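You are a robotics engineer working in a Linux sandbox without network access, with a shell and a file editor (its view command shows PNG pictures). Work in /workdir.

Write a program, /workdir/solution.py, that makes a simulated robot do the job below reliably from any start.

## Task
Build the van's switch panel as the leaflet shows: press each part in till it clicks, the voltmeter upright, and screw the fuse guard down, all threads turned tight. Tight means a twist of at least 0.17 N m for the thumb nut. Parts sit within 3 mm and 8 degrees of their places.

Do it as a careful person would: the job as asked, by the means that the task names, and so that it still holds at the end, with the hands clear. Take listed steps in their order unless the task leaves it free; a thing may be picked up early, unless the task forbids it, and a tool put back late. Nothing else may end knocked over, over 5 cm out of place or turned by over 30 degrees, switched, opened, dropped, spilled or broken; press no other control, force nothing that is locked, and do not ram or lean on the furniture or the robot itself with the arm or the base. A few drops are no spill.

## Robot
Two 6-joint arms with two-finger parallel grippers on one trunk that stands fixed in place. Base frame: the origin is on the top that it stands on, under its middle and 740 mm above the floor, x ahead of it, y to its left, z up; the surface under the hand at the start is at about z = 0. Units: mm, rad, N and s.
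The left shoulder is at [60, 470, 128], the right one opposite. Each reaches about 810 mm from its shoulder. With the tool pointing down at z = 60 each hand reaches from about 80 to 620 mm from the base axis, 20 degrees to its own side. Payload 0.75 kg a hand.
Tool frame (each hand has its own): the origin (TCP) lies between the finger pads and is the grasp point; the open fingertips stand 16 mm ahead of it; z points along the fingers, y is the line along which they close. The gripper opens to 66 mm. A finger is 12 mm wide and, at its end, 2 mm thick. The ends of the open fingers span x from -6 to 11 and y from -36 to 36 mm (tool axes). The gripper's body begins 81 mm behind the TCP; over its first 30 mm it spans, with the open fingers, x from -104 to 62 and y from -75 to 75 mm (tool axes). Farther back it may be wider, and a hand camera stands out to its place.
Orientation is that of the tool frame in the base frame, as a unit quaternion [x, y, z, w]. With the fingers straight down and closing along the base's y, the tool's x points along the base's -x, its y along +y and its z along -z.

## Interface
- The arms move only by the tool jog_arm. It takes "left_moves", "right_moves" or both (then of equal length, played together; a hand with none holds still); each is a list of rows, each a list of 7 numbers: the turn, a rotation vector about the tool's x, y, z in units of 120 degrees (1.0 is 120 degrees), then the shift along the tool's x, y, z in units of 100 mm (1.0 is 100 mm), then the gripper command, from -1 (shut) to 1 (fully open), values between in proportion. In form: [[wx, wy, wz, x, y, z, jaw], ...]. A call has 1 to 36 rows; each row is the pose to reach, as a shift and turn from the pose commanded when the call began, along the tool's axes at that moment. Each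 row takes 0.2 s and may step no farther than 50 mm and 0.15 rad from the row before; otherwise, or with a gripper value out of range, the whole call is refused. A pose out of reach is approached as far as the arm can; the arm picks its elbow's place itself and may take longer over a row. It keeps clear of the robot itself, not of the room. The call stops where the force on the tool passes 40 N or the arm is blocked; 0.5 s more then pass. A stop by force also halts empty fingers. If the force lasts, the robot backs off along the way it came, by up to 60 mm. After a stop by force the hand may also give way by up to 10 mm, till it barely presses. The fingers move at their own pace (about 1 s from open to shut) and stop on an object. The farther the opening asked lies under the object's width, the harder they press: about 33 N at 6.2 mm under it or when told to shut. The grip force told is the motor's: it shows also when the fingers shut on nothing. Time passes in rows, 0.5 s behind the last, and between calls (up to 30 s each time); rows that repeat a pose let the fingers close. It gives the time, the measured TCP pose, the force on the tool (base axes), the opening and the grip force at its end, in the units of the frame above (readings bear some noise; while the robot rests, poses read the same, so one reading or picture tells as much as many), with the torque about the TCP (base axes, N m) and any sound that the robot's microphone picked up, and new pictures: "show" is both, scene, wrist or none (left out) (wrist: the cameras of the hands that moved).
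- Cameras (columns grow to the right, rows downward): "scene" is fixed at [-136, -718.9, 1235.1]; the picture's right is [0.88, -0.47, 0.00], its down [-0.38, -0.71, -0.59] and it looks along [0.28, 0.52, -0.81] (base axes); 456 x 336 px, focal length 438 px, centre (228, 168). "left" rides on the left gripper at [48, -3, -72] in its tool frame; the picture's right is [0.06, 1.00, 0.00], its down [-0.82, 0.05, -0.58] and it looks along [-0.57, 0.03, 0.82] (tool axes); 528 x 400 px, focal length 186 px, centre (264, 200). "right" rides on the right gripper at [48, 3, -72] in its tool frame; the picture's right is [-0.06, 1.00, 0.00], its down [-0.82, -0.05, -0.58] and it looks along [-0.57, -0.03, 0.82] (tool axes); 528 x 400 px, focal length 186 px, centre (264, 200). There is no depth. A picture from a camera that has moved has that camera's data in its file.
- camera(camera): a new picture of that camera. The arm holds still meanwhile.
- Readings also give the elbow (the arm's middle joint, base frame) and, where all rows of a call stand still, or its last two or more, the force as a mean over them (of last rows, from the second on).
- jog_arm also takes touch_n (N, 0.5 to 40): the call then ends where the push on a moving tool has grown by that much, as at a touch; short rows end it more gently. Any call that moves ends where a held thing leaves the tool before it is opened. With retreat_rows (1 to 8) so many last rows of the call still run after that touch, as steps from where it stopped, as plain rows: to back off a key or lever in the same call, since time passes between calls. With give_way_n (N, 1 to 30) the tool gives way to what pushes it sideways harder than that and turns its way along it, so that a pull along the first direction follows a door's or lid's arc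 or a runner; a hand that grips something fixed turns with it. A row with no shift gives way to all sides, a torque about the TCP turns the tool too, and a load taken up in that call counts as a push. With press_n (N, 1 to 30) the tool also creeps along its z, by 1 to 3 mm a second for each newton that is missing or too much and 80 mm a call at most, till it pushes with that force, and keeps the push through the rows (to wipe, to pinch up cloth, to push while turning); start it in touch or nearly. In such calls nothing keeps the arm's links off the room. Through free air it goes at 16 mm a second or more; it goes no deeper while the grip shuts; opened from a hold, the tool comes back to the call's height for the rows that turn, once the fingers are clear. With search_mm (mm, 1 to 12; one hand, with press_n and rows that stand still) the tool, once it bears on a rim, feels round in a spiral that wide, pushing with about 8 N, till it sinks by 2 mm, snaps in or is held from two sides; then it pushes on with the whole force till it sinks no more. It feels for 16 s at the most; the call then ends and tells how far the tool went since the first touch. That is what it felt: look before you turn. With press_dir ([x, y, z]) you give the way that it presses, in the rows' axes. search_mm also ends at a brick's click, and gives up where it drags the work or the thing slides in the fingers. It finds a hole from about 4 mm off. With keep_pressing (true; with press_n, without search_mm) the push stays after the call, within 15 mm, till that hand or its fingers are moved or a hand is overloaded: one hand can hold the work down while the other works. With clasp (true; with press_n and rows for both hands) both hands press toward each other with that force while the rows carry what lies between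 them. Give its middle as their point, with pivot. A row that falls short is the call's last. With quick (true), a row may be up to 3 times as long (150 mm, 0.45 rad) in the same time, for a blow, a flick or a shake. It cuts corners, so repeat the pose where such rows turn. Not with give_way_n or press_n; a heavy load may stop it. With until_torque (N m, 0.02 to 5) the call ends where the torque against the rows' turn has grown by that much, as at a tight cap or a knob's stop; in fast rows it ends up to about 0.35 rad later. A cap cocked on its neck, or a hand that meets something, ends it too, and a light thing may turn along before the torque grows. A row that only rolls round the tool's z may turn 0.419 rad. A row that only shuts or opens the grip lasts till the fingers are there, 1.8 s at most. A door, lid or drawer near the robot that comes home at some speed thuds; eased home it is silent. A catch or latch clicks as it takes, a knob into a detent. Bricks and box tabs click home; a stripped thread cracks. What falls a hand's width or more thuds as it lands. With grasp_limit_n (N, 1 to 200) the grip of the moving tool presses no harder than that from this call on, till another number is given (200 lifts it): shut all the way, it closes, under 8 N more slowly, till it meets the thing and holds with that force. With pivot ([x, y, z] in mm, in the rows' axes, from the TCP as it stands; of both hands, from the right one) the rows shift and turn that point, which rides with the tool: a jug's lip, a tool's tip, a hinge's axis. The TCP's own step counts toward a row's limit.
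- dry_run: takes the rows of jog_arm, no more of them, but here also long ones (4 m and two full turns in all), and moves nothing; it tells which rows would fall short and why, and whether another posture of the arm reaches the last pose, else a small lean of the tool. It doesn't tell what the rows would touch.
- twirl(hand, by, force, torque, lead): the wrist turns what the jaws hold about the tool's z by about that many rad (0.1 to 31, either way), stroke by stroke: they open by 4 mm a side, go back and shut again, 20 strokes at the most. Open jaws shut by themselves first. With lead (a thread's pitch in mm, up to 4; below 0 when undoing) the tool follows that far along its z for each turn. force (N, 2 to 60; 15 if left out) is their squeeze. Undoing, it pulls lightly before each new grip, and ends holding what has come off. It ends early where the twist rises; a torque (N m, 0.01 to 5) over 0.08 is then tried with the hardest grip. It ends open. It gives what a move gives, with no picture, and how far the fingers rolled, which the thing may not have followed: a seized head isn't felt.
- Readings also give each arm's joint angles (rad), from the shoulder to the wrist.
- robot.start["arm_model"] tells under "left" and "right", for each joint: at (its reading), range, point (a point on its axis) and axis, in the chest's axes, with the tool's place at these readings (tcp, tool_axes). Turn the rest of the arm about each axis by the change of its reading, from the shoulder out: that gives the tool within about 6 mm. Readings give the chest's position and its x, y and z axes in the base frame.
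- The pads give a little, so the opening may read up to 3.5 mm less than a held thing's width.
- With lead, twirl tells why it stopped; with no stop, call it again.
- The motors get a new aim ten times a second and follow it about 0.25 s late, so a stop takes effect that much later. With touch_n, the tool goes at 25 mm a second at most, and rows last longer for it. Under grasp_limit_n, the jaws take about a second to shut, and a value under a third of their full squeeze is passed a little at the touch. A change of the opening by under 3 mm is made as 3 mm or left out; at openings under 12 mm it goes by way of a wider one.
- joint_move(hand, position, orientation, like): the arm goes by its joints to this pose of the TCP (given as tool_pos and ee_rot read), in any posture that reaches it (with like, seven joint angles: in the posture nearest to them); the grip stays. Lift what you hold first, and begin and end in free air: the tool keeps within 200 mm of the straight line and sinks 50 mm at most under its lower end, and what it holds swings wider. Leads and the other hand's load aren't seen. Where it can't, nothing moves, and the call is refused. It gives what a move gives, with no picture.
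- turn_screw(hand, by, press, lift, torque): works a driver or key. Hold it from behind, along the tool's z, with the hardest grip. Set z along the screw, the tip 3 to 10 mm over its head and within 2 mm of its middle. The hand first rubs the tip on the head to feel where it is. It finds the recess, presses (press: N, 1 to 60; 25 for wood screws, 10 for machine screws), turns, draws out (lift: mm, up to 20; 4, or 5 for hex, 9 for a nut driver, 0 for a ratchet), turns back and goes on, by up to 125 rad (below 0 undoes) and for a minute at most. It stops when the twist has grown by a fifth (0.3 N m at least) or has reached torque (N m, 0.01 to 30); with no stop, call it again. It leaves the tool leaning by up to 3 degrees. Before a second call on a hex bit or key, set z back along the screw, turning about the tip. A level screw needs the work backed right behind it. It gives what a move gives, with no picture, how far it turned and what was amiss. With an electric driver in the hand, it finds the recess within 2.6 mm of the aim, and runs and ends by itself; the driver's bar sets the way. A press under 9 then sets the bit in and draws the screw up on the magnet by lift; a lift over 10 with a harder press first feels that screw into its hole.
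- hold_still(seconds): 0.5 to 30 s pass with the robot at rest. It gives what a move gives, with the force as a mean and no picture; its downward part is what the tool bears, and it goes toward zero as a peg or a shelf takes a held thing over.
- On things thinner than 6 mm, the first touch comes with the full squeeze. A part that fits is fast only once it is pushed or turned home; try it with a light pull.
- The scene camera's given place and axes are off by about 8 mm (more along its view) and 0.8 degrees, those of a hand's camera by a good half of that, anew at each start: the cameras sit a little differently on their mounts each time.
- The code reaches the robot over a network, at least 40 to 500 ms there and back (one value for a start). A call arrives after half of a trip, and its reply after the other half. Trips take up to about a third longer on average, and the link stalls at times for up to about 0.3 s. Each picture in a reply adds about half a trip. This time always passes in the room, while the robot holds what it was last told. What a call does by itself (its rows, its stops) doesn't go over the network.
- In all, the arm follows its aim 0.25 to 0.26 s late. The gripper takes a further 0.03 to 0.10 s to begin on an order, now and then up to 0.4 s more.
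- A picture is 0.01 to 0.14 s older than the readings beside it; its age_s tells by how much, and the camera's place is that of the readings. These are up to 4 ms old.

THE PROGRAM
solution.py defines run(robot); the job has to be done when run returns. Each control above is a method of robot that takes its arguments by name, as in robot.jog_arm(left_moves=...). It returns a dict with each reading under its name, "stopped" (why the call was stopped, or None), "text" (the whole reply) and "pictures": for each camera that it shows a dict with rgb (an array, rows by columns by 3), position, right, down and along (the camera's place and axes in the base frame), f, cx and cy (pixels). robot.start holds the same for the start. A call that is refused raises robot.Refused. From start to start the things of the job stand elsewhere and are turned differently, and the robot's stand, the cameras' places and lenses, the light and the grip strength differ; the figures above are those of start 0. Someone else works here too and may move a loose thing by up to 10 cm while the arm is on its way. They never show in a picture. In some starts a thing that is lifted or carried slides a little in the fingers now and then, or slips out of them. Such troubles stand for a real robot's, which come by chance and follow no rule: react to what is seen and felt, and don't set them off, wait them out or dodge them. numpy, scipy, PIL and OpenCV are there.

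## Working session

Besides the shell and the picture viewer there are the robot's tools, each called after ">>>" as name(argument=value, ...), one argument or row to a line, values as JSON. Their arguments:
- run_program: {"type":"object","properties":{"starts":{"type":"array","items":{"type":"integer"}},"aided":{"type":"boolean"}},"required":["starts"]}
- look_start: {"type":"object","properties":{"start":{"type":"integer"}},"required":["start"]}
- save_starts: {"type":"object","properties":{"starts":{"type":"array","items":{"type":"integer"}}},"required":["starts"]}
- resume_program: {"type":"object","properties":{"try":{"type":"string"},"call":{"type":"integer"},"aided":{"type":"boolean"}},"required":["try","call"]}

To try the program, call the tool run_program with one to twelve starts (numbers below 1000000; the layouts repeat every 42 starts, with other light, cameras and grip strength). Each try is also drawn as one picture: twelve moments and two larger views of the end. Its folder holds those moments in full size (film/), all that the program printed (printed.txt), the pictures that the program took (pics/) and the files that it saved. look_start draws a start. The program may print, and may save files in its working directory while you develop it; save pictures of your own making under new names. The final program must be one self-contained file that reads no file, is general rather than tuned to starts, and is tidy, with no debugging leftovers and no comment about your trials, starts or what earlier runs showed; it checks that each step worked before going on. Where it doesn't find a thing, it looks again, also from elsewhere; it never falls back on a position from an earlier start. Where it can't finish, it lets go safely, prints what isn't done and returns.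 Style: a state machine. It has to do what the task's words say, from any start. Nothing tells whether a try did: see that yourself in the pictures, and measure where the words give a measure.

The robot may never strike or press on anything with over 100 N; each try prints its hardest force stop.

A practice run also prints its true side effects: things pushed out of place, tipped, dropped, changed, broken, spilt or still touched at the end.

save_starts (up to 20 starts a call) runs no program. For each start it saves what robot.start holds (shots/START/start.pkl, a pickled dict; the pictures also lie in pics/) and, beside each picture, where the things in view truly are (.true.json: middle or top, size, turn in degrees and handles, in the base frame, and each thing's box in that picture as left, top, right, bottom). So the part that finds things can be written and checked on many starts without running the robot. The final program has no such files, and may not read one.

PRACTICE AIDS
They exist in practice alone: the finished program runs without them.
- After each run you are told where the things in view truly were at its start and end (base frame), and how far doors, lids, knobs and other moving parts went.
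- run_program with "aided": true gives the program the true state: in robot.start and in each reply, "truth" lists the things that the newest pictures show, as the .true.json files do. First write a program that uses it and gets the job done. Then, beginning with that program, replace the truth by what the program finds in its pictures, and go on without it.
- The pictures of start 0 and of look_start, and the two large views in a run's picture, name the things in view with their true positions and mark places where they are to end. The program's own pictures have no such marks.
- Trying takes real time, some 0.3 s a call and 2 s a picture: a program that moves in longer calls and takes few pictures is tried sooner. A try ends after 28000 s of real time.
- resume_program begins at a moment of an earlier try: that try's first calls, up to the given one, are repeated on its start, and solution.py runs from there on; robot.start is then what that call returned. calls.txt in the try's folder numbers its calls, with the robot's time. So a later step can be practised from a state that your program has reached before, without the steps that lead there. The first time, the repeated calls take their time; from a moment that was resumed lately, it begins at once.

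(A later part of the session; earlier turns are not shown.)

```bash
cd /workdir && ls && wc -l src/*.py
```

```text
__pycache__
build.py
cal1.py
cal2.py
cal3.py
con.py
core.py
crop.py
dev.py
dial.pkl
ds.py
ed.py
exp
fing.py
fs.py
fu.py
geo1.py
geo2.py
hh.py
kin.py
kn.py
lag.py
lg.sh
meas.py
o1.txt
o2.txt
pics
pl.sh
plot.py
q.py
q2.py
quads.pkl
rect.py
runs
sheet.py
shots
solution.py
src
src_v1
src_v2
src_v3
src_v4
src_v5
src_v6
src_v7
start0
stats.py
t1.py
t10.py
t11.py
t12.py
t13.py
t14.py
t2.py
t20.py
t21.py
t22.py
t3.py
t30.py
t31.py
t32.py
t4.py
t40.py
t5.py
t50.py
t51.py
t52.py
t6.py
t60.py
t60_after.txt
t60_before.txt
t61.py
t62.py
t63.py
t64.py
t65.py
t66.py
t67.py
t68.py
t7.py
t70.py
t71.py
t8.py
t80.py
t81.py
t82.py
t83.py
t9.py
templ0.png
view
vs.py
xlib.py
zs.py
   197 src/a_base.py
   262 src/b_kit.py
    68 src/c_scene.py
   194 src/d_view.py
   444 src/e_find.py
   184 src/e_survey.py
   371 src/f_arm.py
    90 src/g_look.py
   225 src/h_plan.py
   471 src/j_job.py
  2506 total
```

```bash
cd /workdir && cat src/j_job.py
```

```text
# ----------------------------------------------------------------------------------------------
# The job
# ----------------------------------------------------------------------------------------------

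HOVER = 6.0
SETBACKS_PER_PART, MOVES_PER_PART, SURVEYS_PER_PART = 20, 18, 8
DIAL_TOLERANCE = 4.0
STROKES, NUT_OPENING = 22, 35.0
# Twists as the wrist reads them, its own friction included: a nut has seated, it is tight, it is amply so.
SNUG, TIGHT, AMPLY_TIGHT = 0.14, 0.23, 0.3


class Job:
    """The state machine: each state is a method that does one step and gives the next state."""

    def __init__(self, robot):
        self.robot = robot
        self.sounds = []
        self.arms = [Arm(robot, name, self.sounds) for name in ("left", "right")]
        self.bench = None
        self.part = None
        self.grasp = None
        self.goal = None
        self.doubted = None
        self.insertions = self.fastenings = 0
        self.setbacks, self.moves, self.surveys = Counter(), Counter(), Counter()

    def run(self, state):
        while state is not None:
            #dev dev.state(self, state)
            try:
                state = state()
            except Exception as trouble:
                #dev if not isinstance(trouble, Setback): log('CRASH', __import__('traceback').format_exc())
                print(f"{self.part.name if self.part else 'getting ready'}: {trouble}")
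                #dev log('SETBACK', trouble)
                self.setbacks[self.part] += 1
                state = self.recover if self.setbacks[self.part] < SETBACKS_PER_PART + 6 else self.report

    # -- helpers

    def hopeless(self):
        return self.setbacks[self.part] >= SETBACKS_PER_PART or self.moves[self.part] >= MOVES_PER_PART

    def park(self, arm):
        if np.abs(arm.joints - arm.parked()).max() > 0.1:
            arm.travel(self.bench.scene(), arm.parked())

    def use(self, arm):
        """Makes an arm the working one, with the other out of its way."""
        if arm is not self.arm:
            self.park(self.arm)
        self.arm = arm

    def handiest(self, tools, opening):
        """Of some tool poses, the one that an arm takes with least effort; that arm becomes the working one."""
        scene = self.bench.scene(self.part)
        way = easiest((effort(arm, scene, tool, opening, 0) + length(difference(arm.tool, tool)[:3]) / 4 + (arm is not self.arm), arm, tool)
                      for arm in self.arms for tool in tools)
        if way is None:
            raise Setback("no hand reaches it in its seat")
        self.use(way[1])
        return way[2]

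    def look(self):
        return Look(self.arm.look(), self.bench.scene(self.part), glare=True)

    def move_to(self, tool):
        q = self.arm.posture(tool, self.arm.opening - 2)
        if q is None:
            raise Setback(f"the {self.arm.name} arm does not reach there")
        self.arm.travel(self.bench.scene(), q)

    def hold(self, grasp):
        """Notes how the part is held, or with None that the hand is empty."""
        self.grasp = grasp
        self.arm.load = np.zeros((0, 4)) if grasp is None else moved(inverse(grasp.tool), self.part.balls)

    def held_place(self):
        return self.arm.tool @ inverse(self.grasp.tool)

    def at_goal(self, height, angle=0.0):
        """The tool pose that holds the part at a height above its goal, screwed on by an angle."""
        return shift(0, 0, height) @ self.goal @ turn(2, -angle) @ self.grasp.tool

    def holding(self):
        return self.grasp is not None and self.arm.opening > 3

    def check_grip(self, look):
        """Sees how the part now lies in the hand; tells whether that is much as it was."""
        part, expected = self.part, self.held_place()
        if not self.holding():
            raise Setback("it has left the fingers")
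        place, quality = fit_in_hand(part, expected, look)
        #dev dev.fit('hand', part, place, look, quality, difference(expected, place), self.arm.opening)
        place = place if quality > FAINT_FIT else expected
        change = difference(expected, place)
        square = self.grasp.square and abs(self.arm.opening - self.grasp.width) < 2.5
        if part.kind == "fuse" and (abs(change[4]) > 2 or length(change[:3]) > 0.1):
            square = False
        self.hold(replace(self.grasp, tool=inverse(place) @ look.view.tool, square=square))
        if part.name == "voltmeter":
            dial = read_dial(part, place, [look])
            part.dial = part.dial if dial is None else dial
            #dev log('dial', dial)
        return length(change[:3]) < 0.1 and length(change[3:]) < 4

    def let_go(self):
        """Opens the fingers without a jolt and draws them back."""
        arm = self.arm
        arm.relax()
        self.part.place = self.held_place()
        arm.set_jaw(max(arm.opening, self.grasp.width) + self.grasp.room)
        self.hold(None)
        arm.withdraw(-APPROACH * arm.tool[:3, 2])

    # -- getting ready

    def calibrate(self):
        for arm in self.arms:
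            arm.reset_aim(arm.parked())
        for arm in self.arms:
            self.arm = arm
            calibrate_on_console(arm)
            arm.follow(arm.swing(arm.joints, arm.parked()))
            #dev log(arm.name, len(arm.sightings), np.degrees(arm.offsets), np.degrees(arm.mount_error[:3]), arm.mount_error[3:], arm.base)
        self.bench = Bench(np.mean([arm.base for arm in self.arms], axis=0))
        return self.survey

    def survey(self):
        """Looks over the bench: all of it at first, later until the part in turn is found."""
        bench, part, looks = self.bench, self.part, []
        if part is not None and self.surveys[part] == SURVEYS_PER_PART // 2:
            part.decoys.clear()
        for arm in sorted(self.arms, key=lambda arm: arm is not self.arm):
            self.use(arm)
            arm.set_jaw(FULL_OPENING)
            postures = survey_postures(arm, self.surveys[part])
            looks += bench.looks([arm.travel(bench.scene(), q, look=True) for q in postures])
            if part is not None:
                bench.review(looks)
                bench.discover(looks, GOOD_FIT if self.surveys[part] == 0 else FAINT_FIT)
                if part.place is not None:
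                    break
        if part is None:
            bench.discover(looks, GOOD_FIT)
        #dev dev.parts(bench)
        self.surveys[part] += 1
        return self.choose

    def choose(self):
        """Takes the next part in the leaflet's order."""
        self.part = part = next((part for part in self.bench.parts if not part.done), None)
        if part is None or self.hopeless():
            return self.finish
        if part.place is None:
            return self.survey if self.surveys[part] < SURVEYS_PER_PART else self.finish
        return self.locate

    def locate(self):
        """Looks at the part from close by, and at what lies around it."""
        bench, part, spot = self.bench, self.part, self.part.place[:3, 3]
        for arm in sorted(self.arms, key=lambda arm: -arm.side * spot[1] - 60 * (arm is self.arm)):
            postures = close_postures(arm, bench.scene(part), part, self.setbacks[part])
            if len(postures) > 1:
                break
        self.use(arm)
        arm.set_jaw(FULL_OPENING)
        looks = bench.looks([arm.travel(bench.scene(), q, look=True) for q in postures])
        bench.review(looks, part)
        bench.confirm(part, looks, max(GOOD_FIT - 0.04 * self.surveys[part], FAINT_FIT))
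        if part.place is None:
            bench.discover(looks, GOOD_FIT)
            raise Setback("it is not where it was seen")
        looks = bench.amid_others(part, looks)
        part.place, _ = fit_at_rest(part, part.place, looks)
        if part.kind == "knob":
            part.place = bore_down(part, part.place, looks)
        if part.name == "voltmeter":
            part.dial = read_dial(part, part.place, looks)
            #dev log('dial', part.dial)
        fast = part.sunk and (self.fastenings > 0 or "snap" in self.sounds)
        return self.fasten() if fast or self.ready_to_fasten() and self.fastenings < 2 else self.pick

    # -- handling a part

    def pick(self):
        part = self.part
        way = Planner(self.arms, self.bench, part).pick()
        self.insertions = self.fastenings = 0
        if way is None:
            raise Setback("there is no way to grip it")
        _, arm, grasp, part.place, part.dial = way
        #dev log('plan', round(way[0], 1), arm.name, 'tilt', round(grasp.tilt), 'lean', round(lean(-(part.place @ grasp.tool)[:3, 2])), grasp.square, grasp.room)
        self.use(arm)
        arm.set_jaw(grasp.width + grasp.room)
        self.move_to(part.place @ grasp.tool @ shift(0, 0, -APPROACH))
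        look = self.look()
        place, quality = fit_at_rest(part, part.place, [look])
        #dev dev.fit('pre', part, place, look, quality, place[:3, 3] - part.place[:3, 3])
        if quality < GOOD_FIT:
            # A view may show it badly: the close looks hold if they have twice found it at this spot.
            doubted, self.doubted, place = self.doubted, part.place[:3, 3], part.place
            if doubted is None or length(doubted - self.doubted) > 6:
                raise Setback("it does not lie as it did")
        part.place, tool = place, place @ grasp.tool
        part.picks.append(tool)
        arm.glide(tool @ shift(0, 0, -APPROACH + 6))
        arm.settle(tool @ shift(0, 0, -APPROACH + 6))
        arm.glide(tool, 6)
        if arm.miss(tool) < 5:
            arm.settle(tool, 1.2, 2)
        #dev log('at grasp', round(arm.miss(tool), 1), (arm.tool - tool)[:3, 3], arm.force)
        if arm.miss(tool) > 3:
            raise Setback("the fingers met something on their way")
        arm.grip()
        #dev log('closed', arm.opening, grasp.width, (arm.tool - tool)[:3, 3])
        if not 0.66 * grasp.width < arm.opening < grasp.width + 3:
            raise Setback("the fingers did not close on it")
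        self.hold(replace(grasp, tool=grasp.tool @ nudge(difference(tool, arm.tool) * (0, 1, 0, 1, 0, 1))))
        if part.started and not arm.comes_free():
            self.let_go()
            raise Setback("it is caught in its seat")
        part.place = None
        self.moves[part] += 1
        self.sounds.clear()
        arm.glide(shift(0, 0, LIFT) @ tool, 6)
        return self.decide

    def decide(self):
        """With the part in the hand: to its seat, or down again for a better grasp."""
        part, arm = self.part, self.arm
        self.check_grip(self.look())
        planner = Planner(self.arms, self.bench, part, held=True)
        to_seat = None
        if (part.name != "voltmeter" or part.dial is not None) and self.insertions < 3 and not self.hopeless():
            to_seat = planner.seat_way(arm, self.grasp, part.dial)
        way = to_seat if to_seat and to_seat[0] < 5 else easiest(filter(None, [to_seat, planner.rest_way(arm, self.grasp)]))
        way = way or planner.makeshift_rest(arm, self.grasp)
        #dev log('decide', way and round(way[0], 1), way and way[1][:3, 3], way and lean(-(way[1] @ self.grasp.tool)[:3, 2]))
        if way is None:
            raise Setback("there is no place for it")
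        self.goal = way[1]
        return self.insert if way is to_seat else self.put_down

    def put_down(self):
        part, arm = self.part, self.arm
        self.move_to(self.at_goal(20))
        if not self.check_grip(self.look()) and not self.hopeless():
            raise Setback("it has shifted in the fingers")
        arm.glide(self.at_goal(0.3), 4)
        #dev log('put', (arm.tool - self.at_goal(0))[:3, 3], arm.force)
        self.let_go()
        part.place = settled(part, part.toppled(part.place))
        return self.choose

    def insert(self):
        """Holds the part over its seat, looks at both, and brings it in."""
        part, arm = self.part, self.arm
        self.insertions += 1
        if part.kind == "nut":
            self.goal = self.goal @ turn(2, arm.spare_roll(self.at_goal(part.leeway)))
        self.move_to(self.at_goal(part.entry + HOVER + 8))
        arm.glide(self.at_goal(part.entry + HOVER), 4)
        look = self.look()
        if not self.check_grip(look) or not self.grasp.square:
            raise Setback("it has shifted in the fingers")
        seat = part.seat @ turn_deg(2, -part.dial) if part.name == "voltmeter" else self.goal
        error = console_error(look.including(part.bodies(self.held_place())), seat[:3, 3])
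        #dev log('console', error)
        self.goal = shift(*error) @ seat
        if part.kind == "nut":
            return self.screw
        if part.kind == "fuse":
            arm.push([self.at_goal(self.land() - 1)] * 8, self.goal[:3, 3], np.minimum(np.arange(2, 17, 2), 14))
            #dev log('lower', -1, (arm.tool - self.at_goal(0))[:3, 3], arm.force, arm.sounds)
        elif self.feel_in() > part.halfway:
            raise Setback("it did not find its way in")
        if part.name == "voltmeter":
            self.set_upright()
        self.let_go()
        return self.inspect

    def lower(self, heights):
        """Lowers the part in line with its seat until it bears; gives the height at which it stays."""
        self.arm.glide(self.at_goal(self.part.entry + 3), 4)
        self.arm.settle(self.at_goal(self.part.entry + 3))
        return self.arm.lower(self.at_goal(0), heights)

    def land(self):
        """Sets a fuse on its clips or a nut on its thread, in steps so small that it is not forced askew."""
        return self.lower(self.part.leeway - np.arange(-1, 5.1, 1.2))

    def feel_in(self):
        """Lowers a part that fits loosely at first, and feels for its way in if it bears too early."""
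        part = self.part
        height = self.lower([part.entry - 2.5, *np.arange(part.entry - 5, part.leeway, -4), part.leeway])
        for _ in range(3 if part.kind == "guard" else 1):
            if height > part.halfway:
                self.arm.feel_in(4, 10)
                #dev dev.reply(self.arm, difference(self.goal, self.held_place()))
                self.check_grip(self.look())
                height = (self.held_place() - self.goal)[2, 3]
        return height

    def set_upright(self):
        """Turns the voltmeter in its hole until its scale is upright."""
        for _ in range(3):
            self.check_grip(self.look())
            askew = self.part.askew(self.held_place())
            #dev log('askew', askew)
            if abs(askew) < DIAL_TOLERANCE / 2:
                break
            self.arm.glide(self.held_place() @ turn_deg(2, -askew) @ self.grasp.tool)

    def inspect(self):
        """Looks at a part that was left standing in its seat."""
        part, look = self.part, self.look()
        place, quality = fit_at_seat(part, [look])
        #dev dev.fit('seat', part, place, look, quality, difference(part.seat, place))
        if quality < (FAINT_FIT if part.kind == "guard" else GOOD_FIT):
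            return self.locate
        part.place = place
        if part.name == "voltmeter":
            part.dial = read_dial(part, place, [look])
            #dev log('dial', part.dial)
        return self.fasten() if self.ready_to_fasten() else self.locate

    def ready_to_fasten(self):
        part = self.part
        if part.name == "voltmeter" and (part.dial is None or abs(part.askew(part.place)) > DIAL_TOLERANCE):
            return False
        return part.started

    def fasten(self):
        return {"guard": self.done, "nut": self.tighten}.get(self.part.kind, self.press)

    def press(self):
        """Pushes the part home with the fingertips, ever harder until it clicks.

        On a fuse the fingertips stand apart, so that they right it where it leans along its slot.
        One that did not go in at first has caught on its holder's rim, and is rocked off it.
        """
        part = self.part
        self.fastenings += 1
        top, opening = shift(0, 0, part.half[2]), 9 if part.kind == "fuse" else 0
        home = self.handiest([part.seat @ turn_deg(2, angle) @ grasp_at(top, 0, 0).tool
                              for angle in alike_turns(part, part.seat)], opening)
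        arm, leaning_by = self.arm, (part.place @ top - part.seat @ top)[:2, 3]
        height = max(carry(part.place, part.hull)[:, 2].max() - (part.seat @ top)[2, 3], part.leeway) + 3
        arm.open_to(opening)
        self.move_to(shift(*leaning_by, height + 14) @ home)
        arm.set_jaw(opening)
        arm.glide(shift(*leaning_by, height) @ home, 5)
        arm.settle(shift(*leaning_by, height) @ home)
        force, correction = 0.0, np.zeros(2)
        while force < 45 and arm.force[2] < 26 + 4 * min(self.fastenings, 2) and height > -2:
            aside = leaning_by * max(1 - force / 12, 0)
            target = shift(*aside + correction, max(height - 2, 0)) @ home
            if part.kind == "fuse" and self.fastenings > 1 and 1.5 < height < 4.5 and 8 <= force <= 16:
                arm.push([target] * 6, arm.tips, force, np.repeat((1, -1), 3) * (3 + force / 2))
            arm.push([target] * 2, arm.tips, (max(force - 2, 0), force))
            reached = (arm.tool - home)[:3, 3]
            drift, sunk, height = reached[:2] - aside, height - reached[2], reached[2]
            #dev log('push', force, reached, aside, correction, arm.force, arm.sounds)
            if "snap" in self.sounds and height < 1.5 and sunk < 0.5 or length(drift) > 7:
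                break
            correction = np.clip(correction - 0.7 * (drift - np.clip(drift, -1, 1)), -2.5, 2.5)
            if sunk < 1:
                force += 4 if arm.force[2] < 24 else 2
        arm.relax()
        arm.withdraw((0, 0, APPROACH))
        clicked, stays_flush = "snap" in self.sounds and abs(height) < 2.5, self.fastenings > 2 and abs(height) < 1.3
        if not (clicked or stays_flush):
            raise Setback("it did not click home")
        return self.done

    def screw(self):
        """Sets the nut on its stud, gives it most of a turn, and tries whether the thread holds it."""
        arm, height = self.arm, self.land()
        arm.push([self.at_goal(height - 0.5 - angle / (2 * np.pi), angle) for angle in np.linspace(0, STROKE, 45)],
                 self.goal[:3, 3], 3)
        #dev log('turned', (self.held_place() - self.goal)[:3, 3], arm.force, arm.twist)
        height = (self.held_place() - self.goal)[2, 3]
        if arm.comes_free():
            raise Setback("the thread has not taken it")
        self.let_go()
        self.part.place = shift(0, 0, height) @ self.goal
        return self.tighten

    def regrip(self, tool):
        """Lets go of the nut, rolls the hand back and takes the nut anew."""
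        arm = self.arm
        arm.relax()
        arm.set_jaw(NUT_OPENING)
        arm.roll(-arm.spare_roll(arm.tool))
        arm.glide(tool, 6)
        arm.settle(tool)
        arm.grip()
        if abs(arm.opening - 2 * self.part.half[0]) > 4:
            raise Setback("the fingers did not close on it")

    def tighten(self):
        """Runs the nut down its stud stroke by stroke, and twists it tight once it has seated."""
        part = self.part
        self.fastenings += 1
        spot = shift(*part.place[:2, 3], part.seat[2, 3] + FINGERTIP - 1)
        tool = self.handiest([spot @ turn_deg(2, yaw) @ DOWN for yaw in range(0, 360, 45)], NUT_OPENING)
        arm, tool = self.arm, tool @ turn(2, -self.arm.spare_roll(tool))
        arm.set_jaw(NUT_OPENING)
        self.move_to(shift(0, 0, APPROACH) @ tool)
        twist, wanted = 0.0, AMPLY_TIGHT
        for _ in range(STROKES):
            self.regrip(tool)
            if twist < SNUG:
                arm.roll(STROKE, 0.2, until_torque=0.12)
                twist = SNUG if arm.reply["stopped"] else arm.twist
                #dev log('stroke', arm.reply['stopped'], round(arm.twist, 2), round(arm.joints[5], 2), (arm.tool - tool)[:3, 3], arm.force, arm.sounds)
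            elif (twist := arm.wrench(wanted)) >= wanted:
                arm.set_jaw(NUT_OPENING)
                arm.withdraw((0, 0, APPROACH))
                #dev dev.fit('tight', part, part.seat, self.look(), twist)
                return self.done
            elif twist > SNUG:
                wanted = max(wanted - 0.02, TIGHT)
        raise Setback("it has not come tight")

    def done(self):
        self.part.done, self.part.place = True, self.part.seat
        self.fastenings = 0
        self.sounds.clear()
        return self.choose

    # -- trouble and the end

    def recover(self):
        """Gets the hand clear, with the part if it still holds it and its seat does not."""
        part, arm = self.part, self.arm
        if self.bench is None:
            return self.calibrate if self.setbacks[None] < 3 else self.report
        arm.relax()
        arm.pause(1.5)
        if self.grasp is not None:
            held = replace(part, place=self.held_place())
            if not self.holding():
                part.place, part.tumbled = held.place if held.started else settled(part, held.place), True
                self.hold(None)
            elif held.sunk or held.started and not arm.comes_free():
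                self.let_go()
        if not self.holding() and arm.jaw == -1 and arm.opening > 3:
            arm.set_jaw(arm.opening + FINGER_ROOM)
        if arm.lowest(arm.joints) < FACE + 30:
            arm.withdraw((0, 0, LIFT) if self.holding() else -APPROACH * arm.tool[:3, 2])
        else:
            arm.reset_aim()
        return self.decide if self.holding() else self.choose

    def finish(self):
        for arm in self.arms:
            self.park(arm)
        return self.report

    def report(self):
        left = [part.name for part in (self.bench.parts if self.bench else kit()) if not part.done]
        print("Not done: " + ", ".join(left) if left else "The panel is built.")


def run(robot):
    job = Job(robot)
    job.run(job.calibrate)
```

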